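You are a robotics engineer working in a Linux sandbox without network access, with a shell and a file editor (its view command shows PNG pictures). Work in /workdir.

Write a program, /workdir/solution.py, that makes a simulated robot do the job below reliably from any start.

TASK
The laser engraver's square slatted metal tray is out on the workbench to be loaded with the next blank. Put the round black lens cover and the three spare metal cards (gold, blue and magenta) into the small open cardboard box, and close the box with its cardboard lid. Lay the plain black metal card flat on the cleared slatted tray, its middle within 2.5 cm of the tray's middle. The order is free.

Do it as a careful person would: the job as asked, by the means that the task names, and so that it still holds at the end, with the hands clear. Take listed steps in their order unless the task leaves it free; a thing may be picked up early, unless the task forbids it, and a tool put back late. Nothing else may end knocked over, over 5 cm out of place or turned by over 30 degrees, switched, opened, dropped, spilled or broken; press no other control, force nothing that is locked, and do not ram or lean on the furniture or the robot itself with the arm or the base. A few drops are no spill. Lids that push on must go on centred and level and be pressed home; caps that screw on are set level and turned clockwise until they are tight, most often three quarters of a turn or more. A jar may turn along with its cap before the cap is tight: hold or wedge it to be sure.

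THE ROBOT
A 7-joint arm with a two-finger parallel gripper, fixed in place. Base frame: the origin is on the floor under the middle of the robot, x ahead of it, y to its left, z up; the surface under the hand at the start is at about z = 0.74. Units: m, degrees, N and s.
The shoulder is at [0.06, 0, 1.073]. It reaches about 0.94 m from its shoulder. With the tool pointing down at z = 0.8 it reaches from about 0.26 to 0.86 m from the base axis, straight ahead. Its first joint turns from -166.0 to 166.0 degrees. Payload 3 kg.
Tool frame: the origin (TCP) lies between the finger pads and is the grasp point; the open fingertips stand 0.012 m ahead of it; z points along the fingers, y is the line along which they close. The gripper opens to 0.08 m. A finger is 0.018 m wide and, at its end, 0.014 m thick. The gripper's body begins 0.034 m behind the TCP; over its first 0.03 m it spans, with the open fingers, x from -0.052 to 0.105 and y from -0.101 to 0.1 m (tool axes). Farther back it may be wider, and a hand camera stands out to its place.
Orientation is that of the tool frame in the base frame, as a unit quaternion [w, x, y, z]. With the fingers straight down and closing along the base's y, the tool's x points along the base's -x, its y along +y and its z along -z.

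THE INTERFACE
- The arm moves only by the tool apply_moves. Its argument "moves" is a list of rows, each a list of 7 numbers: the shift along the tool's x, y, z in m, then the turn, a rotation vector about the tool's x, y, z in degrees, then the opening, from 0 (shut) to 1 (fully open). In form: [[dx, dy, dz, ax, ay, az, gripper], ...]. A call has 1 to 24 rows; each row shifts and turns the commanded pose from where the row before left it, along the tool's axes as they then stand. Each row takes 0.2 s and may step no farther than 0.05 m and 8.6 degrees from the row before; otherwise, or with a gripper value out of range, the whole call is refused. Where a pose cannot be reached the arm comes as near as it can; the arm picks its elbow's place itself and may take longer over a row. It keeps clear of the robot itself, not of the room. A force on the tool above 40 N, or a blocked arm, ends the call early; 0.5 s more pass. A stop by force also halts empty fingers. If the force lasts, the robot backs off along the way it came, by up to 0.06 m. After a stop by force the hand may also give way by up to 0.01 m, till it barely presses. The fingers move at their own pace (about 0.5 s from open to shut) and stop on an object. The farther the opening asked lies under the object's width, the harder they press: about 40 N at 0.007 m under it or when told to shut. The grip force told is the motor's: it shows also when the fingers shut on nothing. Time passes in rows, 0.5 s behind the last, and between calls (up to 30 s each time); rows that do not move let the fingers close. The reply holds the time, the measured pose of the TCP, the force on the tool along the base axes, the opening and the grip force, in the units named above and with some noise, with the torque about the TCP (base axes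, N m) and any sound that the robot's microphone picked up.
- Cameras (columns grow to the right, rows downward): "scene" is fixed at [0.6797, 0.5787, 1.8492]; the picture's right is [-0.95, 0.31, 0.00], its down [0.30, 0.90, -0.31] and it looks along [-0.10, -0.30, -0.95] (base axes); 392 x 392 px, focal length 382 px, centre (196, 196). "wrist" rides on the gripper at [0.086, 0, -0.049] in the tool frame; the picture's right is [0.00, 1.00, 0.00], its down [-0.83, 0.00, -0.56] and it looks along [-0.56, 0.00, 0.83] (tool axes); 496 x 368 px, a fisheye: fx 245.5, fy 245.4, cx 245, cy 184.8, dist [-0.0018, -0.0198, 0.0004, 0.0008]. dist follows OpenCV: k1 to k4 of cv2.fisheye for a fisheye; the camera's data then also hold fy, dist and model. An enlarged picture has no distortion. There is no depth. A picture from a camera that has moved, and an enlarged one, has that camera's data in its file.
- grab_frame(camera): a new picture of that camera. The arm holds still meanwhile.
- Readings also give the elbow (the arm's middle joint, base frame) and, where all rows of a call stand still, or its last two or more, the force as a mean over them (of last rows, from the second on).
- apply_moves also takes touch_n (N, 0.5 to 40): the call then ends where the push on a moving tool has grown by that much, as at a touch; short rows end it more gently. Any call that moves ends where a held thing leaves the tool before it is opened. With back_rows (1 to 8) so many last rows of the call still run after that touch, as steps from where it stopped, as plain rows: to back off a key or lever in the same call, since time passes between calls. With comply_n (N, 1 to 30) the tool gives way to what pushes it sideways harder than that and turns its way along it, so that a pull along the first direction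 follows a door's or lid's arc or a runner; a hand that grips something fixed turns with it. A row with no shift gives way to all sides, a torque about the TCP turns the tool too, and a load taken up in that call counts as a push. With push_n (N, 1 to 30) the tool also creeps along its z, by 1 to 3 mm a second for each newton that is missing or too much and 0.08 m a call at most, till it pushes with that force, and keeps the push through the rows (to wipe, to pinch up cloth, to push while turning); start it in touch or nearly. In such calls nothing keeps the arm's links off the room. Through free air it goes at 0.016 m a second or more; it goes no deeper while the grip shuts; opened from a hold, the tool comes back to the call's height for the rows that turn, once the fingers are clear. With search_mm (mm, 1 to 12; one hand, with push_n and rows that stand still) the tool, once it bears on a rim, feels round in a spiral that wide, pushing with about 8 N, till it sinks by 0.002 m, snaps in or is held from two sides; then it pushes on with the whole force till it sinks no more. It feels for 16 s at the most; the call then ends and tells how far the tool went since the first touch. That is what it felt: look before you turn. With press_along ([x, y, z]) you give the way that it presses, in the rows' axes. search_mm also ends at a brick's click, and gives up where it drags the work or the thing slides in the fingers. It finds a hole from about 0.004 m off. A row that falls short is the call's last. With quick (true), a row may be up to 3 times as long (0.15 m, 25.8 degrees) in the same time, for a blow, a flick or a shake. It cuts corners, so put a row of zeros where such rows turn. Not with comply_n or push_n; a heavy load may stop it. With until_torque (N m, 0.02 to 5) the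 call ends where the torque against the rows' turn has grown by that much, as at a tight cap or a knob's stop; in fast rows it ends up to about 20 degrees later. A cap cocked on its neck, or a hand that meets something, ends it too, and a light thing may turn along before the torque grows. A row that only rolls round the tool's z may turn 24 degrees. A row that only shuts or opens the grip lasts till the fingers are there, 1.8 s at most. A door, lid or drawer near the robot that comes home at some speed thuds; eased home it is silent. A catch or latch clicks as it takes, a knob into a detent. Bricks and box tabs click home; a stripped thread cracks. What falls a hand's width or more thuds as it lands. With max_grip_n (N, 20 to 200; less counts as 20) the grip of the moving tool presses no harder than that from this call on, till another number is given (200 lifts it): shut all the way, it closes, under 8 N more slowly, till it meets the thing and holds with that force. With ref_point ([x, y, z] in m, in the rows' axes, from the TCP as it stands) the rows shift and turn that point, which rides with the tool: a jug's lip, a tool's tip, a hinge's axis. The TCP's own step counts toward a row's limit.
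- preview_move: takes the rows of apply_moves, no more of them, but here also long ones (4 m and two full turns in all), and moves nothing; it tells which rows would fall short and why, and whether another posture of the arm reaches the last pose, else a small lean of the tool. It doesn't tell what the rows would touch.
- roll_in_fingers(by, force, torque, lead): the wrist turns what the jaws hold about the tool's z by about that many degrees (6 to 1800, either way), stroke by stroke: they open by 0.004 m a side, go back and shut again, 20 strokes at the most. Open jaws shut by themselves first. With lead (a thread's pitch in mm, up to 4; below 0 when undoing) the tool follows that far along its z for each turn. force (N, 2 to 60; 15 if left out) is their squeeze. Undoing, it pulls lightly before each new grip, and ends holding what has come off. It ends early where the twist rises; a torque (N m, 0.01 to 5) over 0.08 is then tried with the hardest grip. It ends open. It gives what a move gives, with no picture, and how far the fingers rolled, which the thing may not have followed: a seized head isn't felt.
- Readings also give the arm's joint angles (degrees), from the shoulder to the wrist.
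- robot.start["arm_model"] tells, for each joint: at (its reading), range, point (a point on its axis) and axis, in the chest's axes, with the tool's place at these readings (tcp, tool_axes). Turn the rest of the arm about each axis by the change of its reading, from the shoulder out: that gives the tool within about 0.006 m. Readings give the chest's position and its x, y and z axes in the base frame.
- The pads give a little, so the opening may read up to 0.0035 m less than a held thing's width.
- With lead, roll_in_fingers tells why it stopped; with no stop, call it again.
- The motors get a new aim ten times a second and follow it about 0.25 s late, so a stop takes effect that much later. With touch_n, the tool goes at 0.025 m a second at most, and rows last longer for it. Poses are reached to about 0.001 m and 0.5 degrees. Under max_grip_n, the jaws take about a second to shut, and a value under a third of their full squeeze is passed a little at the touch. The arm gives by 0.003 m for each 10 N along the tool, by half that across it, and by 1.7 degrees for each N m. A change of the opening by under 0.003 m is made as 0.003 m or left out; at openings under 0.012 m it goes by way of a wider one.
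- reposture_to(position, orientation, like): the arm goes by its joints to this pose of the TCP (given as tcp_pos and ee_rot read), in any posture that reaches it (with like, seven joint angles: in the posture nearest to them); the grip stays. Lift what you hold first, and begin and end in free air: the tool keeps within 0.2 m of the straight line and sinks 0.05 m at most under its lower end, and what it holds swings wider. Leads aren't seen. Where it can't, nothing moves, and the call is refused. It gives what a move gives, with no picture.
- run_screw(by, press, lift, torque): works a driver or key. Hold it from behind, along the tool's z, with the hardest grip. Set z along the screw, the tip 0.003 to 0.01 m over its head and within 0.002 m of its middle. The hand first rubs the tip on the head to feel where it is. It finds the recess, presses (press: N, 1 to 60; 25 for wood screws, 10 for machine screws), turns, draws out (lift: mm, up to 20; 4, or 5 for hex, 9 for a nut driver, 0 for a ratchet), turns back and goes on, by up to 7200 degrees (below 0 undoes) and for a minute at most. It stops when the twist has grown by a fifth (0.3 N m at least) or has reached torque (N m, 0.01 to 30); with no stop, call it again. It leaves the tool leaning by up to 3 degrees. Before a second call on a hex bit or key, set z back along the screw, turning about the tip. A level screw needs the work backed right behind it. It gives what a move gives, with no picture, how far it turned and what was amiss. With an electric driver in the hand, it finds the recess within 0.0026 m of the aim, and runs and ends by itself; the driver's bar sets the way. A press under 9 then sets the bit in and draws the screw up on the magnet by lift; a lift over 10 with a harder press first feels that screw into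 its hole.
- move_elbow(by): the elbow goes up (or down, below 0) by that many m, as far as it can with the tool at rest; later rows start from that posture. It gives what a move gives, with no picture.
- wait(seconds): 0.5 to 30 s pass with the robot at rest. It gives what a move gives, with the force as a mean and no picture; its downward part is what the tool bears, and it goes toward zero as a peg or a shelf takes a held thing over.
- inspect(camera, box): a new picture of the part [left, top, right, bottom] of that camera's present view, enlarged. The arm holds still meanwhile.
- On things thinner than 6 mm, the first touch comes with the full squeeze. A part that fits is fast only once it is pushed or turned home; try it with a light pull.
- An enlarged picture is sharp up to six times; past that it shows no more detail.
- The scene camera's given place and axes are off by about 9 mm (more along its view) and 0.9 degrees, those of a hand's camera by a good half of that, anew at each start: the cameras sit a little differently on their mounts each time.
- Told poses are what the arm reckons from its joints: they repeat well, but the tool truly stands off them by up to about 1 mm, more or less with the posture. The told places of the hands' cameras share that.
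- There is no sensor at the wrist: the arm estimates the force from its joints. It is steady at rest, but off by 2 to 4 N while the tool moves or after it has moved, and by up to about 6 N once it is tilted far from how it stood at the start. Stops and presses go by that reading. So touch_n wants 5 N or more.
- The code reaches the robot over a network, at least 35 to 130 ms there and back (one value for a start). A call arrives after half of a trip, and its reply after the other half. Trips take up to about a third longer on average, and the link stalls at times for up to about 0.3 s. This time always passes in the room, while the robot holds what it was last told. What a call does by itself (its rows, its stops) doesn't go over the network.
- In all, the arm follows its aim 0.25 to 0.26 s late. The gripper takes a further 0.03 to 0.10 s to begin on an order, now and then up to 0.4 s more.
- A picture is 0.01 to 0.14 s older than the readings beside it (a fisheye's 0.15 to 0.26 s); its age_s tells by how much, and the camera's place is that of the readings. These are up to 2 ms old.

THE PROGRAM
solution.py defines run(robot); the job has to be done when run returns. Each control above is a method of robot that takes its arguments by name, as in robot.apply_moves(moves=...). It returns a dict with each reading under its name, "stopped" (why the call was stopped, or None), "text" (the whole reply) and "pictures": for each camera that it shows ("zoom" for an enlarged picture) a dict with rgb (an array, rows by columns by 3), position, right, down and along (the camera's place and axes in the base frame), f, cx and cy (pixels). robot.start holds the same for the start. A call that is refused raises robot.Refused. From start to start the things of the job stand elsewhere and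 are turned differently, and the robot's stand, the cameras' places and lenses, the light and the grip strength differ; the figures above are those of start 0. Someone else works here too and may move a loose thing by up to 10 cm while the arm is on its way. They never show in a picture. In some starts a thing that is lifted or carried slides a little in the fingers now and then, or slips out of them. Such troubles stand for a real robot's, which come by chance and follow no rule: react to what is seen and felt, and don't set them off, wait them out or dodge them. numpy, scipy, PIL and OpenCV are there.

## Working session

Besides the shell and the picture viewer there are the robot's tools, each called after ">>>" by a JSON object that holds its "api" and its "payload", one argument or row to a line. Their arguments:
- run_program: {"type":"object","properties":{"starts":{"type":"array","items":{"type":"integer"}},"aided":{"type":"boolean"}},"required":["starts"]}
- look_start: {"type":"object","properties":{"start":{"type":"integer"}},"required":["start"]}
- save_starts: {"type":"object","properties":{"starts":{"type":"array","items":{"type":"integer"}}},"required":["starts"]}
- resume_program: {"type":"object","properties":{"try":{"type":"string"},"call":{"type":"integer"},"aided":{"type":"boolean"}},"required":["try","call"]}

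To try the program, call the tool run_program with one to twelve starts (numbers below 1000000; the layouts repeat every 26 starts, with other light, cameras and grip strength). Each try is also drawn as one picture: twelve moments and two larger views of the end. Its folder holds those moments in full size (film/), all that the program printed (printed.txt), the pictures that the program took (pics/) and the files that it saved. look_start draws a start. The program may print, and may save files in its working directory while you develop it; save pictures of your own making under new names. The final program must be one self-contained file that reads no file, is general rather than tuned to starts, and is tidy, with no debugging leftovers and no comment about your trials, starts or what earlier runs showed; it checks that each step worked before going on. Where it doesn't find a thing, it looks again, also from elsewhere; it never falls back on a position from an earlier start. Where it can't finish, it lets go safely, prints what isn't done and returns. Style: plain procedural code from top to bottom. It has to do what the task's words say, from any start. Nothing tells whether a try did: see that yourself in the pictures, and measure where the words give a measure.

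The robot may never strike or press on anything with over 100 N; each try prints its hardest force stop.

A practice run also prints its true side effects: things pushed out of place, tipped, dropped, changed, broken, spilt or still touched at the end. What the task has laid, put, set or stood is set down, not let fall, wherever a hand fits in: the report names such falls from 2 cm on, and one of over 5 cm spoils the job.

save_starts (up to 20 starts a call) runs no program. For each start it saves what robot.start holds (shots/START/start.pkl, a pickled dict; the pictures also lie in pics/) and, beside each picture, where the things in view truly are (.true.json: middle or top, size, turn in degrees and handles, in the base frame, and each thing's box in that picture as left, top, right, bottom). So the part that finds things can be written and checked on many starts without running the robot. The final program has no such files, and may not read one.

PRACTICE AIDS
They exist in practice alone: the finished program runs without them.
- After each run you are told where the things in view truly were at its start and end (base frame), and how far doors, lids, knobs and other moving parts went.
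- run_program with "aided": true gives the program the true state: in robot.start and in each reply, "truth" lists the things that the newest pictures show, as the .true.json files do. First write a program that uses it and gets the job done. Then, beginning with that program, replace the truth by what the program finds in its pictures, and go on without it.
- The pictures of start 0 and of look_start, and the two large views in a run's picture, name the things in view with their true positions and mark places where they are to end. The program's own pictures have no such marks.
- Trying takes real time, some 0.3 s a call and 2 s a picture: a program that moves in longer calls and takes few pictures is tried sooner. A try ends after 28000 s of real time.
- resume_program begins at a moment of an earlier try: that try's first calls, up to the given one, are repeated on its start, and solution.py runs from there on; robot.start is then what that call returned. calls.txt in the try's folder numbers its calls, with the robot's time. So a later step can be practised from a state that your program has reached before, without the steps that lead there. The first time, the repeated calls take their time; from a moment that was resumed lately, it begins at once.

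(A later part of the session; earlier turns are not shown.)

```bash
cd /workdir && wc -l src/*.py solution.py && cat runs/056_start2069/printed.txt && ls runs/056_start2069 runs/056_start2069/pics && cat runs/056_start2069/calls.txt | cut -c1-220
```

```text
    74 src/a_head.py
    53 src/b_vision.py
   216 src/c_spot.py
   132 src/d_motion.py
    98 src/e_find.py
   289 src/f_flat.py
   257 src/g_lid.py
    75 src/h_run.py
  1194 solution.py
  2388 total
Trying again: the arm stopped in row 5: the held thing left the tool; the commanded pose is now the measured one
Trying again: the arm stopped in row 10: the held thing left the tool; the commanded pose is now the measured one
Trying again: the arm stopped in row 3: the held thing left the tool; the commanded pose is now the measured one
Trying again: the gold card has tilted in the fingers
Trying again: the arm stopped in row 11: the held thing left the tool; the commanded pose is now the measured one
Done.
runs/056_start2069:
calls.txt
film
film.png
pics
printed.txt
solution.py

runs/056_start2069/pics:
000_scene.json
000_scene.png
000_wrist.json
000_wrist.png
002_wrist.json
002_wrist.png
003_scene.json
003_scene.png
005_wrist.json
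005_wrist.png
008_wrist.json
008_wrist.png
009_scene.json
009_scene.png
012_wrist.json
012_wrist.png
014_wrist.json
014_wrist.png
016_wrist.json
016_wrist.png
019_wrist.json
019_wrist.png
021_wrist.json
021_wrist.png
024_wrist.json
024_wrist.png
026_wrist.json
026_wrist.png
029_wrist.json
029_wrist.png
041_wrist.json
041_wrist.png
055_wrist.json
055_wrist.png
057_wrist.json
057_wrist.png
068_wrist.json
068_wrist.png
070_wrist.json
070_wrist.png
073_wrist.json
073_wrist.png
092_wrist.json
092_wrist.png
095_wrist.json
095_wrist.png
108_wrist.json
108_wrist.png
110_wrist.json
110_wrist.png
121_wrist.json
121_wrist.png
124_wrist.json
124_wrist.png
126_wrist.json
126_wrist.png
128_wrist.json
128_wrist.png
140_wrist.json
140_wrist.png
142_wrist.json
142_wrist.png
153_wrist.json
153_wrist.png
155_wrist.json
155_wrist.png
158_wrist.json
158_wrist.png
173_wrist.json
173_wrist.png
189_wrist.json
189_wrist.png
201_wrist.json
201_wrist.png
215_wrist.json
215_wrist.png
229_wrist.json
229_wrist.png
241_wrist.json
241_wrist.png
248_wrist.json
248_wrist.png
260_wrist.json
260_wrist.png
274_wrist.json
274_wrist.png
288_wrist.json
288_wrist.png
299_wrist.json
299_wrist.png
301_wrist.json
301_wrist.png
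303_wrist.json
303_wrist.png
315_wrist.json
315_wrist.png
326_wrist.json
326_wrist.png
328_wrist.json
328_wrist.png
338_wrist.json
338_wrist.png
340_wrist.json
340_wrist.png
342_wrist.json
342_wrist.png
354_wrist.json
354_wrist.png
356_wrist.json
356_wrist.png
358_wrist.json
358_wrist.png
378_wrist.json
378_wrist.png
380_wrist.json
380_wrist.png
382_wrist.json
382_wrist.png
384_wrist.json
384_wrist.png
387_wrist.json
387_wrist.png
389_wrist.json
389_wrist.png
391_wrist.json
391_wrist.png
404_wrist.json
404_wrist.png
411_scene.json
411_scene.png
415_wrist.json
415_wrist.png
416_scene.json
416_scene.png
1 3.4 s apply_moves
2 3.5 s grab_frame
3 3.6 s grab_frame
4 6.5 s apply_moves
5 6.6 s grab_frame
6 8.8 s apply_moves
7 8.9 s grab_frame
8 9.0 s grab_frame
9 17.3 s apply_moves
10 17.4 s grab_frame
11 19.6 s apply_moves
12 19.7 s grab_frame
13 21.7 s apply_moves
14 21.8 s grab_frame
15 24.8 s apply_moves
16 24.8 s grab_frame
17 27.8 s apply_moves
18 27.9 s grab_frame
19 31.1 s apply_moves
20 31.2 s grab_frame
21 33.7 s apply_moves
22 33.8 s grab_frame
23 36.5 s apply_moves
24 36.5 s grab_frame
25 38.3 s apply_moves
26 39.4 s apply_moves
27 41.8 s apply_moves
28 43.6 s apply_moves
29 44.8 s apply_moves
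30 47.3 s apply_moves
31 48.1 s apply_moves
32 49.1 s apply_moves
33 50.7 s apply_moves
34 50.7 s grab_frame
35 54.1 s apply_moves
36 55.0 s apply_moves
37 58.0 s apply_moves
38 59.7 s apply_moves
39 61.1 s apply_moves
40 61.9 s apply_moves
41 63.2 s apply_moves
42 64.4 s apply_moves
43 69.0 s apply_moves
44 70.3 s apply_moves
45 70.4 s grab_frame
46 72.0 s apply_moves
47 72.1 s grab_frame
48 73.3 s apply_moves
49 75.7 s apply_moves
50 77.3 s apply_moves
51 78.1 s apply_moves
52 79.5 s apply_moves
53 80.8 s apply_moves
54 81.6 s apply_moves
55 83.2 s apply_moves
56 83.2 s grab_frame
57 84.9 s apply_moves
58 85.0 s grab_frame
59 87.5 s apply_moves
60 87.6 s grab_frame
61 89.5 s apply_moves
62 90.5 s apply_moves
63 93.5 s apply_moves
64 95.2 s apply_moves
65 96.6 s apply_moves
66 97.3 s apply_moves
67 98.9 s apply_moves
68 100.1 s apply_moves
69 101.4 s apply_moves
70 102.2 s apply_moves
71 103.6 s apply_moves
72 104.9 s apply_moves
73 106.7 s apply_moves
74 107.8 s move_elbow
75 108.9 s apply_moves
76 109.0 s grab_frame
77 111.5 s apply_moves
78 111.6 s grab_frame
79 113.3 s apply_moves
80 114.3 s apply_moves
81 117.3 s apply_moves
82 118.9 s apply_moves
83 120.3 s apply_moves
84 121.1 s apply_moves
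85 122.5 s apply_moves
86 123.7 s apply_moves
87 124.8 s apply_moves
88 126.2 s apply_moves
89 126.3 s grab_frame
90 127.9 s apply_moves
91 127.9 s grab_frame
92 129.2 s apply_moves
93 131.5 s apply_moves
94 133.6 s apply_moves
95 134.9 s apply_moves
96 135.7 s apply_moves
97 137.1 s apply_moves
98 138.2 s apply_moves
99 139.0 s apply_moves
100 140.6 s apply_moves
101 140.6 s grab_frame
102 142.4 s apply_moves
103 142.5 s grab_frame
104 145.0 s apply_moves
105 145.1 s grab_frame
106 146.6 s apply_moves
107 146.7 s grab_frame
108 148.2 s apply_moves
109 149.0 s apply_moves
110 152.0 s apply_moves
111 153.6 s apply_moves
112 155.5 s apply_moves
113 156.7 s apply_moves
114 158.5 s apply_moves
115 160.2 s apply_moves
116 161.6 s apply_moves
117 161.7 s grab_frame
118 162.9 s apply_moves
119 163.0 s grab_frame
120 164.2 s apply_moves
121 166.6 s apply_moves
122 168.0 s apply_moves
123 169.4 s apply_moves
124 170.1 s apply_moves
125 171.5 s apply_moves
126 172.9 s apply_moves
127 173.6 s apply_moves
128 175.2 s apply_moves
129 175.3 s grab_frame
130 176.8 s apply_moves
131 176.9 s grab_frame
132 180.8 s apply_moves
133 180.8 s grab_frame
134 182.6 s apply_moves
135 183.7 s apply_moves
136 186.1 s apply_moves
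137 188.1 s apply_moves
138 189.4 s apply_moves
139 190.6 s apply_moves
140 195.9 s apply_moves
141 197.1 s apply_moves
142 198.0 s apply_moves
143 198.8 s apply_moves
144 199.8 s apply_moves
145 201.4 s apply_moves
146 201.4 s grab_frame
147 204.9 s apply_moves
148 205.9 s apply_moves
149 208.9 s apply_moves
150 210.8 s apply_moves
151 212.2 s apply_moves
152 212.9 s apply_moves
153 214.3 s apply_moves
154 215.5 s apply_moves
155 218.1 s apply_moves
156 218.8 s apply_moves
157 220.2 s apply_moves
158 221.6 s apply_moves
159 224.8 s apply_moves
160 224.8 s grab_frame
161 226.3 s apply_moves
162 227.2 s apply_moves
163 230.8 s apply_moves
164 232.8 s apply_moves
165 234.9 s apply_moves
166 235.7 s apply_moves
167 236.9 s apply_moves
168 238.1 s apply_moves
169 239.0 s apply_moves
170 242.0 s apply_moves
171 242.1 s grab_frame
172 244.6 s apply_moves
173 245.6 s apply_moves
174 248.6 s apply_moves
175 250.4 s apply_moves
176 251.7 s apply_moves
177 252.5 s apply_moves
178 253.9 s apply_moves
179 255.0 s apply_moves
180 255.8 s apply_moves
181 257.2 s apply_moves
182 258.5 s apply_moves
183 261.9 s apply_moves
184 262.0 s grab_frame
185 263.5 s apply_moves
186 264.3 s apply_moves
187 267.7 s apply_moves
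188 268.8 s apply_moves
189 270.7 s apply_moves
190 273.0 s apply_moves
191 273.7 s apply_moves
192 275.1 s apply_moves
193 276.3 s apply_moves
194 277.2 s apply_moves
195 280.0 s apply_moves
196 280.1 s grab_frame
197 282.6 s apply_moves
198 283.7 s apply_moves
199 286.7 s apply_moves
200 288.5 s apply_moves
201 289.9 s apply_moves
202 290.7 s apply_moves
203 292.1 s apply_moves
204 293.2 s apply_moves
205 296.8 s apply_moves
206 299.6 s apply_moves
207 299.7 s grab_frame
208 300.7 s apply_moves
209 303.6 s apply_moves
210 304.3 s apply_moves
211 305.7 s apply_moves
212 306.9 s apply_moves
213 309.1 s apply_moves
214 309.1 s grab_frame
215 310.7 s apply_moves
216 311.4 s apply_moves
217 315.0 s apply_moves
218 317.0 s apply_moves
219 319.2 s apply_moves
220 319.9 s apply_moves
221 321.1 s apply_moves
222 322.3 s apply_moves
223 323.2 s apply_moves
224 325.4 s apply_moves
225 325.5 s grab_frame
226 327.0 s apply_moves
227 327.8 s apply_moves
228 330.8 s apply_moves
229 332.6 s apply_moves
230 334.0 s apply_moves
231 334.7 s apply_moves
232 336.1 s apply_moves
233 336.9 s apply_moves
234 337.6 s apply_moves
235 339.0 s apply_moves
236 340.2 s apply_moves
237 341.6 s apply_moves
238 341.6 s grab_frame
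239 343.2 s apply_moves
240 343.9 s apply_moves
241 346.9 s apply_moves
242 348.8 s apply_moves
243 350.2 s apply_moves
244 350.9 s apply_moves
245 352.3 s apply_moves
246 353.1 s apply_moves
247 353.9 s apply_moves
248 355.2 s apply_moves
249 356.4 s apply_moves
250 357.8 s apply_moves
251 357.8 s grab_frame
252 360.9 s apply_moves
253 362.0 s apply_moves
254 364.4 s apply_moves
255 366.4 s apply_moves
256 367.5 s apply_moves
257 370.5 s apply_moves
258 371.3 s apply_moves
259 372.2 s apply_moves
260 375.0 s apply_moves
261 375.1 s grab_frame
262 376.8 s apply_moves
263 376.9 s grab_frame
264 378.8 s apply_moves
265 378.9 s grab_frame
266 380.6 s apply_moves
267 381.6 s apply_moves
268 384.6 s apply_moves
269 385.3 s apply_moves
270 387.0 s apply_moves
271 388.1 s apply_moves
272 390.7 s apply_moves
273 391.5 s apply_moves
274 392.4 s apply_moves
275 394.0 s apply_moves
276 394.1 s grab_frame
277 395.8 s apply_moves
278 396.8 s apply_moves
279 399.8 s apply_moves
280 401.4 s apply_moves
281 402.8 s apply_moves
282 403.5 s apply_moves
283 404.9 s apply_moves
284 406.1 s apply_moves
285 407.8 s apply_moves
286 409.4 s apply_moves
287 409.5 s grab_frame
288 411.1 s apply_moves
289 411.1 s grab_frame
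290 412.4 s apply_moves
291 414.8 s apply_moves
292 415.9 s apply_moves
293 416.9 s apply_moves
294 418.2 s apply_moves
295 419.6 s apply_moves
296 420.4 s apply_moves
297 421.9 s apply_moves
298 422.0 s grab_frame
299 425.1 s apply_moves
300 425.2 s grab_frame
301 427.1 s apply_moves
302 427.2 s grab_frame
303 430.3 s apply_moves
304 431.3 s apply_moves
305 433.7 s apply_moves
306 435.1 s apply_moves
307 436.3 s apply_moves
308 437.4 s apply_moves
309 441.4 s apply_moves
310 442.2 s apply_moves
311 443.2 s apply_moves
312 446.6 s apply_moves
313 446.6 s grab_frame
314 448.6 s apply_moves
315 448.6 s grab_frame
316 450.2 s apply_moves
317 450.3 s grab_frame
318 452.4 s apply_moves
319 453.4 s apply_moves
320 456.4 s apply_moves
321 458.5 s apply_moves
322 459.8 s apply_moves
323 460.6 s apply_moves
324 462.0 s apply_moves
325 463.1 s apply_moves
326 465.3 s apply_moves
327 466.7 s apply_moves
328 467.7 s apply_moves
329 469.1 s apply_moves
330 470.3 s apply_moves
331 471.0 s apply_moves
332 472.4 s apply_moves
333 473.6 s apply_moves
334 474.4 s apply_moves
335 475.9 s apply_moves
336 476.0 s grab_frame
337 477.5 s apply_moves
338 477.6 s grab_frame
339 479.1 s apply_moves
340 479.2 s grab_frame
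341 482.2 s apply_moves
342 482.2 s grab_frame
343 486.0 s apply_moves
344 486.1 s grab_frame
345 488.4 s apply_moves
346 488.5 s grab_frame
347 491.2 s apply_moves
348 491.3 s grab_frame
349 493.6 s apply_moves
350 494.4 s apply_moves
351 497.6 s apply_moves
352 499.6 s apply_moves
353 500.5 s apply_moves
354 505.9 s apply_moves
355 508.5 s apply_moves
356 509.2 s apply_moves
357 510.2 s apply_moves
358 511.2 s apply_moves
359 513.0 s apply_moves
360 513.0 s grab_frame
361 516.9 s reposture_to
362 518.1 s apply_moves
363 523.0 s apply_moves
364 525.2 s apply_moves
365 526.6 s apply_moves
366 528.2 s apply_moves
367 528.2 s grab_frame
368 529.5 s apply_moves
369 532.0 s apply_moves
370 536.2 s apply_moves
371 536.3 s grab_frame
372 536.4 s grab_frame
373 537.8 s apply_moves
374 539.6 s apply_moves
375 540.8 s apply_moves
376 541.9 s apply_moves
377 543.3 s apply_moves
378 544.9 s apply_moves
379 546.0 s apply_moves
380 550.4 s apply_moves
381 553.4 s apply_moves
382 554.8 s apply_moves
383 555.5 s apply_moves
384 556.7 s apply_moves
385 559.8 s reposture_to
386 562.5 s apply_moves
387 563.3 s apply_moves
388 566.5 s apply_moves
389 567.9 s apply_moves
390 569.2 s apply_moves
391 570.2 s apply_moves
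392 573.3 s apply_moves
393 574.9 s apply_moves
394 575.7 s apply_moves
395 578.7 s apply_moves
396 579.5 s apply_moves
397 581.6 s apply_moves
398 583.3 s apply_moves
399 584.7 s apply_moves
400 585.5 s apply_moves
401 586.4 s apply_moves
402 588.8 s apply_moves
```

```bash
cd /workdir && cat src/a_head.py src/d_motion.py src/f_flat.py
```

```text
"""Pack the lens cover and three cards into the box, close it, and lay the black card on the tray."""
import itertools

import cv2
import numpy as np
from scipy.optimize import least_squares
from scipy.spatial.transform import Rotation

UP = np.array([0.0, 0.0, 1.0])
SHOULDER = np.array([0.06, 0.0, 0.0])
BENCH = 0.74
TIP = 0.0124          # from the TCP to the fingertips
REACH = 0.78          # from the shoulder, with the tool pointing down
CARDS = ('magenta card', 'blue card', 'gold card', 'black card')
SIZE = {'cover': (0.067, 0.067, 0.008), 'tray': (0.126, 0.126, 0.015), 'box': (0.135, 0.135, 0.035),
        'lid': (0.143, 0.143, 0.016), **{card: (0.086, 0.054, 0.001) for card in CARDS}}
RIM = BENCH + SIZE['box'][2]
HALF_LID = SIZE['lid'][0] / 2
OVERHANG = 0.028      # of the pinched point of the lid, beyond the bench's edge
SQUEEZE = 0.0027      # how far under a card's width the fingers are told to shut: a light grip
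PITCH = 27            # of the held lid; with less, the hand would meet the bench
HUES = {'magenta card': (305, 340), 'blue card': (200, 235), 'gold card': (38, 60), 'box': (20, 40), 'lid': (20, 40)}

# What is known in this run; see run() for most of it. Later come: aim, the pose last commanded; edge, the yaw of the
# inward normal and the offset of the bench's front edge; held, what is in the fingers; picked, where that was taken;
# approached, where the box stood when a thing was brought to it; grip and pinched, the hand's pose on the held lid and
# its opening there.
S = {}


class Trouble(Exception):
    """A step did not work."""


class Missing(Trouble):
    """A thing is nowhere to be seen."""


# ---------------------------------------------------------------- geometry

def heading(yaw):
    return np.array([np.cos(np.radians(yaw)), np.sin(np.radians(yaw)), 0.0])


def turned(axis, degrees):
    return Rotation.from_rotvec(np.radians(degrees) * np.asarray(axis)).as_matrix()


def flat(p):
    return np.array([p[0], p[1], 0.0])


def bearing(p):
    return np.degrees(np.arctan2(p[1] - SHOULDER[1], p[0] - SHOULDER[0]))


def radius(p):
    return np.linalg.norm(flat(p) - SHOULDER)


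def distance(p, q):
    return np.linalg.norm(flat(p) - flat(q))


def nearest(yaw, wanted, period):
    """The angle, of yaw plus whole periods, that lies nearest to the wanted one."""
    return wanted + (yaw - wanted + period / 2) % period - period / 2


def pointing_down(yaw, lean=0.0):
    """Fingers down, closing across the yaw, camera behind; lean swings the fingertips ahead."""
    return turned(UP, yaw) @ turned((0, 1, 0), -lean) @ np.diag([-1.0, 1.0, -1.0])


# ---------------------------------------------------------------- moving

def measured():
    w, x, y, z = S['reply']['ee_rot']
    return np.array(S['reply']['tcp_pos'], float), Rotation.from_quat([x, y, z, w]).as_matrix()


def holding():
    return S['reply']['finger_force'] > 3 and S['reply']['width'] > 0.008


def move(place=None, axes=None, width=None, step=0.045, turn=8, rest=0, **options):
    """One straight move from the pose last aimed at. Gives the reason why it stopped early, or None."""
    start, now = S['aim']
    place = start if place is None else place
    axes = now if axes is None else axes
    shift, spin = place - start, Rotation.from_matrix(now.T @ axes).as_rotvec()
    count = int(max(1, np.ceil(np.linalg.norm(shift) / step), np.ceil(np.degrees(np.linalg.norm(spin)) / turn)))
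    widths = np.broadcast_to(S['width'] if width is None else width, count if np.ndim(width) == 0 else len(width))
    count, S['width'] = len(widths), widths[-1]
    rows = []
    for opening in widths / 0.08:
        rows.append([*(now.T @ shift / count), *np.degrees(spin / count), opening])
        now = now @ Rotation.from_rotvec(spin / count).as_matrix()
    rows = np.array(rows + [[0] * 6 + rows[-1][6:]] * rest).tolist()
    for first in range(0, len(rows), 24):
        S['reply'] = S['robot'].apply_moves(moves=rows[first:first + 24], **options)
        if S['reply']['stopped']:
            break
    stopped = S['reply']['stopped']
    if not stopped:
        S['aim'] = place, axes
    elif 'touch_n' in options:
        S['aim'] = start + shift * ((measured()[0] - start) @ shift) / (shift @ shift), axes
    else:
        S['aim'] = measured()
    return stopped


def go(place=None, axes=None, width=None, **options):
    """A move that has to arrive."""
    for _ in range(2):
        stopped = move(place, axes, width, **options)
        if stopped:
            raise Trouble(f'the arm {stopped}')
        (place, axes), (here, here_axes) = S['aim'], measured()
        if np.linalg.norm(here - place) < 0.004 and Rotation.from_matrix(here_axes.T @ axes).magnitude() < 0.035:
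            return
        S['aim'], width = (here, here_axes), None
    raise Trouble('the arm cannot reach a pose')


def shift_by(way, **options):
    go(S['aim'][0] + way, **options)


def feel_down(lowest, force=5):
    """Lower the hand till it touches, its tips to that height at most. Gives the height that the tips came to.
    The force reading wanders, so an early touch counts only if a second push gets no farther."""
    tips = np.inf
    for _ in range(6):
        for height, step in ((lowest + 0.009, 0.004), (lowest, 0.0015)):
            goal = flat(S['aim'][0]) + UP * (height + TIP)
            if S['aim'][0][2] > goal[2] and move(goal, step=step, touch_n=force):
                break
        before, tips = tips, measured()[0][2] - TIP
        if tips < lowest + 0.0055 or tips > before - 0.0015:
            break
    return tips


def reaching(place, yaw):
    """Fingers down at that yaw, leaning outward as far as the distance calls for."""
    lean = np.interp(radius(place), [0.775, 0.82, 0.845, 0.865], [0, 10, 20, 30])
    return turned(heading(bearing(place) + 90), -lean) @ pointing_down(yaw)


def reposture(place, axes, like):
    """Go to a pose by the joints, in the posture nearest to those angles."""
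    orientation = np.roll(Rotation.from_matrix(axes).as_quat(), 1)
    S['reply'] = S['robot'].reposture_to(position=place.tolist(), orientation=orientation.tolist(),
                                         like=[float(angle) for angle in like])
    S['aim'] = measured() if S['reply']['stopped'] else (place, axes)


def unroll_wrist():
    """Bring a wrist that was rolled over for the lid back to its plain posture, well above the bench."""
    here = S['aim'][0]
    place = SHOULDER + min(radius(here), 0.55) * heading(bearing(here)) + UP * (BENCH + 0.25)
    move(flat(here) + UP * max(here[2], BENCH + 0.16))
    move(place, rest=1)
    try:
        reposture(place, pointing_down(bearing(here)), [bearing(here), 5, 0, 125, 0, 50, 0])
    except S['robot'].Refused:
        S['aim'] = measured()


def travel(place, axes, width=None, **options):
    """Go over the things on the bench to a pose, turning the wrist the way that keeps clear of its stop."""
    S['aim'] = measured()
    if abs(S['reply']['joint angles'][4]) > 75:
        unroll_wrist()
    here, now = S['aim']
    clear = BENCH + 0.12
    if here[2] < clear - 0.01:
        go(flat(here) + UP * clear)
    above = flat(place) + UP * max(place[2], clear)
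    if Rotation.from_matrix(now.T @ axes).magnitude() > 2:
        middle = (S['aim'][0] + above) / 2
        go(middle, reaching(middle, bearing(middle)), width)
    if place[2] < clear:
        go(above, axes, width, rest=1)
        S['aim'] = measured()
    go(place, axes, width, **options)


def grab(camera='wrist'):
    return make_view(S['robot'].grab_frame(camera=camera)['pictures'][camera])


def look_at(place, height=0.2, turn=0, ahead=0.6):
    """A hand picture from that height over the bench, with the place so many camera heights ahead of the camera."""
    yaw = bearing(place) + turn
    offset = flat(place) - heading(yaw) * (ahead * (height + 0.049) - 0.086) - SHOULDER
    offset *= np.clip(np.linalg.norm(offset), 0.27, 0.73) / np.linalg.norm(offset)
    travel(SHOULDER + offset + UP * (BENCH + height), pointing_down(yaw), rest=2)
    if abs((S['reply']['elbow'] - SHOULDER) @ heading(bearing(SHOULDER + offset) + 90)) > 0.08:
        S['robot'].move_elbow(by=0.3)
        go(rest=2)
    return grab()


# ---------------------------------------------------------------- the cards and the cover

def drag(place, floor, way, yaw, width=0.014):
    """Slide a flat thing along by pressing the fingertips on it at that place."""
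    travel(place + UP * (floor + 0.05), reaching(place, yaw), width)
    if feel_down(floor - 0.004) < floor + 0.025:
        move(rest=2, push_n=6)
        move(S['aim'][0] + way, step=0.003, push_n=6, touch_n=20)
    S['aim'] = measured()
    shift_by(UP * 0.03)


def support(name, place, yaw):
    """The lid or the tray, if a card rests on one of them wholly or in part."""
    for other in ('lid', 'tray') if name in CARDS else ():
        if covers(other, footprint(name, place, yaw), 0.002).any():
            return other
    return None


def slide_off(name, other, view, turns):
    """Slide a card off what it rests on, at one of those turns from the straight way down, where there is bare bench.
    It is pressed near its lowest part, where the bench bears it. Gives whether it was slid."""
    busy, tall = clutter(view, name)
    (place, yaw), (centre, other_yaw) = S['seen'][name], S['seen'][other]
    local = (place - centre) @ turned(UP, other_yaw)
    inner = min(SIZE[other][0] / 2, 0.99 * np.abs(local).max())
    x, y, _ = local - np.clip(local, -inner, inner)
    down = other_yaw + np.degrees(np.arctan2(y, x))
    points = footprint(name, place, yaw)
    out = points @ heading(down)
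    low = points[out > out.max() - 0.012].mean(0) - heading(down) * 0.007
    hand_yaw = nearest(down, bearing(low), 180)
    for far, turn in itertools.product((0.035, 0.05, 0.065, 0.08), turns):
        slide = far * heading(down + turn)
        if (within(busy, place + slide, yaw, *np.divide(SIZE[name][:2], 2)).sum() < 6 and depth(place + slide) > 0.05
                and within(tall, low + slide, hand_yaw, 0.06, 0.11).sum() < 6 and radius(low + slide) < 0.8):
            drag(low, floor_under(name, low), slide, hand_yaw, 0.0)
            S['seen'][name] = place + slide, yaw
            confirm(other, centre)
            return True
    return False


def plan_grasp(name, place, yaw, view, must_slide):
    """The shortest slide after which the hand has room at a thing, then the point and the yaw to take it by; where
    there is no room, the least crowded. A card that rests on something is taken as it lies."""
    busy, tall = clutter(view, name)
    resting = support(name, place, yaw) is not None
    if floor_under(name, place) > BENCH and not must_slide:
        busy = busy[:0]
    length, width, _ = SIZE[name]
    if name == 'cover':
        holds = [(0, bearing(place) + turn) for turn in (0, 30, -30, 60, -60, 90)]
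    else:
        holds = [(along, nearest(yaw, bearing(place), 180))
                 for along in (0, -0.012, 0.012, -0.02, 0.02) + (-0.03, 0.03) * resting]
    slides = [np.zeros(3)] if resting or not must_slide else []
    if not resting:
        slides += [far * heading(bearing(place) + turn) for far in (0.03, 0.045, 0.06, 0.08, 0.1, 0.12)
                   for turn in (180, 150, 210, 120, 240, 90, 270, 45, 315, 0)]
    crowded = []
    for slide in slides:
        spare = 0.008 * slide.any()
        covered = slide.any() * within(busy, place + slide, yaw, length / 2, width / 2).sum()
        for along, grasp_yaw in holds[:1] if slide.any() else holds:
            point = place + slide + along * heading(grasp_yaw)
            fingers = point + np.outer((-1, 1), heading(grasp_yaw + 90)) * (width / 2 + 0.014)
            if (radius(point) > REACH - 2 * spare or depth(fingers).min() < 0.008 + spare
                    or slide.any() and depth(point) < 0.05):
                continue
            at_fingers = within(busy, point, grasp_yaw, 0.011 + spare, width / 2 + 0.023 + spare).sum()
            at_hand = within(tall, point, grasp_yaw, 0.045 + spare, 0.104 + spare).sum()
            if covered < 6 and at_fingers < 3 and at_hand < 6:
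                return slide, point, grasp_yaw
            crowded.append((slide.any(), 5 * covered + at_fingers + at_hand, (slide, point, grasp_yaw)))
    if crowded:
        return min(crowded, key=lambda plan: plan[:2])[2]
    return heading(bearing(place)) * -0.05 * (radius(place) > REACH), place, holds[0][1]


def open_fingers(width):
    """Ease the fingertips off what they stand on, and open them."""
    for _ in range(3):
        move(S['aim'][0] + UP * 0.0007)
        if not move(width=width, rest=2):
            break


def pick(name):
    """Take a card or the cover by its edges. Gives where its middle is from the TCP, along the hand's yaw."""
    failures = slides = 0
    for _ in range(10):
        before = last_seen(name)
        if name == 'cover' and 'tray' in S['seen']:
            confirm('tray', last_seen('tray'))
        place, yaw, view = find(name)
        floor = floor_under(name, place)
        if distance(place, before) > 0.015:
            failures = 0
        other = support(name, place, yaw)
        if other and slides < 4 and (floor == BENCH or failures > 1):
            if slide_off(name, other, view, (40, -40, 20, -20, 60, -60, 0) + (90, -90) * (failures > 1)):
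                failures, slides = 0, slides + 1
                continue
        slide, point, grasp_yaw = plan_grasp(name, place, yaw, view, must_slide=failures == 3)
        if slide.any() and (slides < 4 or radius(point) > REACH):
            within_reach = place - heading(bearing(place)) * np.clip(radius(place) - 0.8, 0, 0.018)
            drag(within_reach, floor + SIZE[name][2], slide, bearing(place))
            S['seen'][name] = place + slide, yaw
            failures, slides = 0, slides + 1
            continue
        width = SIZE[name][1]
        travel(point - slide + UP * (floor + 0.065), pointing_down(grasp_yaw, 1), width + 0.012)
        if feel_down(floor - 0.004) < floor + 0.005:
            touched = S['aim'][0]
            if name in CARDS:
                move(width=width + np.array([0.0085, 0.005, 0.0005]), rest=1)
                move(S['aim'][0] - UP * 0.002)
                move(width=width - SQUEEZE, rest=3)
            else:
                move(width=width - np.array([0, 0.005]), rest=3)
            if holding() and abs(S['reply']['width'] - width) < 0.004:
                S['held'], S['picked'] = name, (flat(touched), grasp_yaw)
                S['lifted'].add(name)
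                return (place + slide - point) @ heading(grasp_yaw)
            move(touched)
            open_fingers(width + 0.012)
        failures += 1
    raise Trouble(f'the {name} cannot be picked up')


def carry(place, axes=None):
    """Move with a card or the cover in the hand, and note where it fell if it is lost on the way."""
    try:
        go(place, axes, step=0.025, turn=5, rest=1)
    finally:
        S['seen'][S['held']] = flat(measured()[0]), 0.0
    if not holding():
        raise Trouble(f'the {S["held"]} slipped from the fingers')


def carry_to(point, yaw, over=RIM):
    """Carry low, just over that height. Keep to the clear front of the bench, and cross the tray at its middle."""
    start, tray, height = flat(S['aim'][0]), last_seen('tray'), UP * (over + 0.008 + TIP)
    carry(start + height)
    back = depth(point) - max(0.12, min(depth(start), 0.2))
    via = point - heading(S['edge'][0]) * back if back > 0.05 else (start + point) / 2
    if 'tray' in S['seen'] and (tray - start) @ (point - tray) > 0.01:
        via = tray
    carry(via + height, pointing_down(bearing(via)))
    carry(point + height, reaching(point, yaw))


def release():
    """Open the fingers off a thing that has been set down, and draw them up."""
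    open_fingers(SIZE[S.pop('held')][1] + 0.007)
    shift_by(UP * 0.06, step=0.02)


def shove(wall, yaw, height, end, turn=0):
    """Push the middle of a straight wall along that yaw to its end place, with the two open fingers side by side,
    and steer it round by that turn on the way."""
    start = wall - heading(yaw) * 0.017
    axes = reaching(start, nearest(yaw, bearing(start) - turn / 2, 180))
    travel(start + UP * (RIM + 0.04), axes, 0.08)
    if feel_down(height) > height + 0.003:
        raise Trouble('the fingers found no room beside what they were to push')
    shift_by(heading(yaw) * 0.008, step=0.004)
    go(end - heading(yaw + turn) * 0.009 + UP * S['aim'][0][2], turned(UP, turn) @ axes, step=0.006, turn=2)
    shift_by(-heading(yaw + turn) * 0.004)
    shift_by(UP * 0.05)


def find_box():
    """Find the open box. Draw it nearer by the inside of its front wall if it is out of reach, or if the thing last
    brought to it has shoved it away."""
    for _ in range(3):
        place, yaw, view = find('box')
        yaw = nearest(yaw, bearing(place), 90)
        ahead, aside, _ = (place - S.pop('approached', place)) @ turned(UP, yaw)
        if 0.01 < ahead < 0.11 and abs(aside) < 0.02:
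            S['shifted'] += heading(yaw) * ahead
        shoved = S['shifted'] @ heading(yaw)
        if radius(place) < 0.805 and shoved < 0.015:
            break
        pull = -heading(yaw) * max(shoved, (radius(place) - 0.795) / np.cos(np.radians(yaw - bearing(place))))
        wall = place - heading(yaw) * (SIZE['box'][0] / 2 - 0.002)
        shove(wall, yaw + 180, RIM - 0.012, wall + pull)
        S['shifted'] += pull
        S['seen']['box'], S['doubted'] = (place + pull, yaw), SHOULDER
    return place, yaw, view


def check_box(box, yaw):
    """See past the held thing that the box still stands there, and give its exact place and yaw.
    Where the box was found unmoved after a doubt, the doubt is not raised again."""
    place, seen_yaw, agreement = fit_standing('box', [grab()], box, yaw)
    if agreement > 0.42 and distance(place, box) < 0.008:
        return place, seen_yaw
    if distance(box, S['doubted']) < 0.004:
        return box, yaw
    S['doubted'] = box
    raise Trouble('the box is not where it was')


def clear_rim(name, box, yaw, view):
    """If a card that slipped leans on the box's near wall, take it by its edges and move it off to its lower side.
    Gives whether it did."""
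    cell, wall = 0.0015, box - heading(yaw) * SIZE['box'][0] / 2
    rgb, _, places = top_view(view, wall, 0.08, RIM, cell)
    ahead, aside, _ = ((places[likeness(name, rgb, cell, RIM) > 0.5] - wall) @ turned(UP, yaw)).T
    at_wall = (np.abs(ahead) < 0.008) & (np.abs(aside) < 0.06)
    if at_wall.sum() < 60:
        return False
    way = heading(yaw) * np.sign(np.median(ahead))
    point = wall + way * 0.015 + heading(yaw + 90) * np.clip(np.median(aside[at_wall]), -0.014, 0.014)
    travel(point + UP * (RIM + 0.06), pointing_down(yaw), 0.07)
    feel_down(BENCH + 0.014)
    move(width=SIZE[name][1] + np.array([0.01, 0.005, 0.0005, -SQUEEZE]), rest=3)
    taken = holding()
    if taken:
        move(S['aim'][0] + way * 0.04 + UP * 0.002, step=0.005)
        S['seen'][name] = point + way * 0.06, yaw
    open_fingers(0.066)
    shift_by(UP * 0.06, step=0.02)
    return taken


def card_has_tilted():
    """Whether the held card no longer lies level, going by how long it looks along the middle of the hand."""
    cell, view, (place, axes) = 0.001, grab(), measured()
    x, y = np.meshgrid(np.arange(-0.1, 0.08, cell), np.arange(-0.01, 0.011, cell))
    rgb = sample(view['rgb'], project(view, place + np.dstack([x, y, np.full_like(x, TIP - 0.001)]) @ axes.T))
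    return not 0.068 < cell * np.median(np.sum(likeness(S['held'], rgb, cell, RIM) > 0.5, 1)) < 0.115


def lower_into_box(box, yaw, along):
    """Bring the held thing squarely over the near wall, and set it down. This goes in stages with a look in between,
    since a thing that has tilted in the fingers would shove the box."""
    carry_to(box - heading(yaw) * (along + 0.125), yaw)
    if S['held'] in CARDS and S['tilts'] < 3 and card_has_tilted():
        S['tilts'] += 1
        raise Trouble(f'the {S["held"]} has tilted in the fingers')
    S['approached'] = box
    looks = (0.075, 0.038) if S['held'] == 'cover' else (0.038,)
    for back in (*looks, np.clip(radius(box) - 0.765, 0, 0.014)):
        point = box - heading(yaw) * (along + back)
        carry(point + UP * S['aim'][0][2], reaching(point, yaw))
        if back in looks:
            check_box(box, yaw)
    if feel_down(BENCH) > BENCH + 0.022:
        raise Trouble(f'the {S["held"]} does not go down into the box')
    release()


def stow(name):
    """Put a card or the cover into the box, unless it lies there already."""
    box, yaw, view = find_box()
    if name in S['lifted'] - S['stowed'] - {'cover'} and clear_rim(name, box, yaw, view):
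        return False
    if spot(name, [view], box, 0.05, 0.0015, BENCH + 0.003)[0][0] > 0.35:
        S['stowed'].add(name)
        return True
    try:
        along = pick(name)
    except Missing:
        if name in S['stowed']:
            return True
        raise
    lower_into_box(box, yaw, along)
    S['stowed'].add(name)
    return False


def lay_black_card():
    """Lay the black card on the middle of the tray, unless it lies there already."""
    tray, yaw, _ = find('tray')
    if covers('tray', last_seen('black card'), 0.03) and distance(find('black card')[0], tray) < 0.015:
        return True
    along = pick('black card')
    yaw = nearest(yaw, bearing(tray), 90)
    carry_to(tray - heading(yaw) * along, yaw, BENCH + SIZE['tray'][2] + 0.002)
    if abs(feel_down(BENCH + 0.01) - BENCH - SIZE['tray'][2]) > 0.004:
        raise Trouble('the tray is not where it was')
    release()
    return False
```

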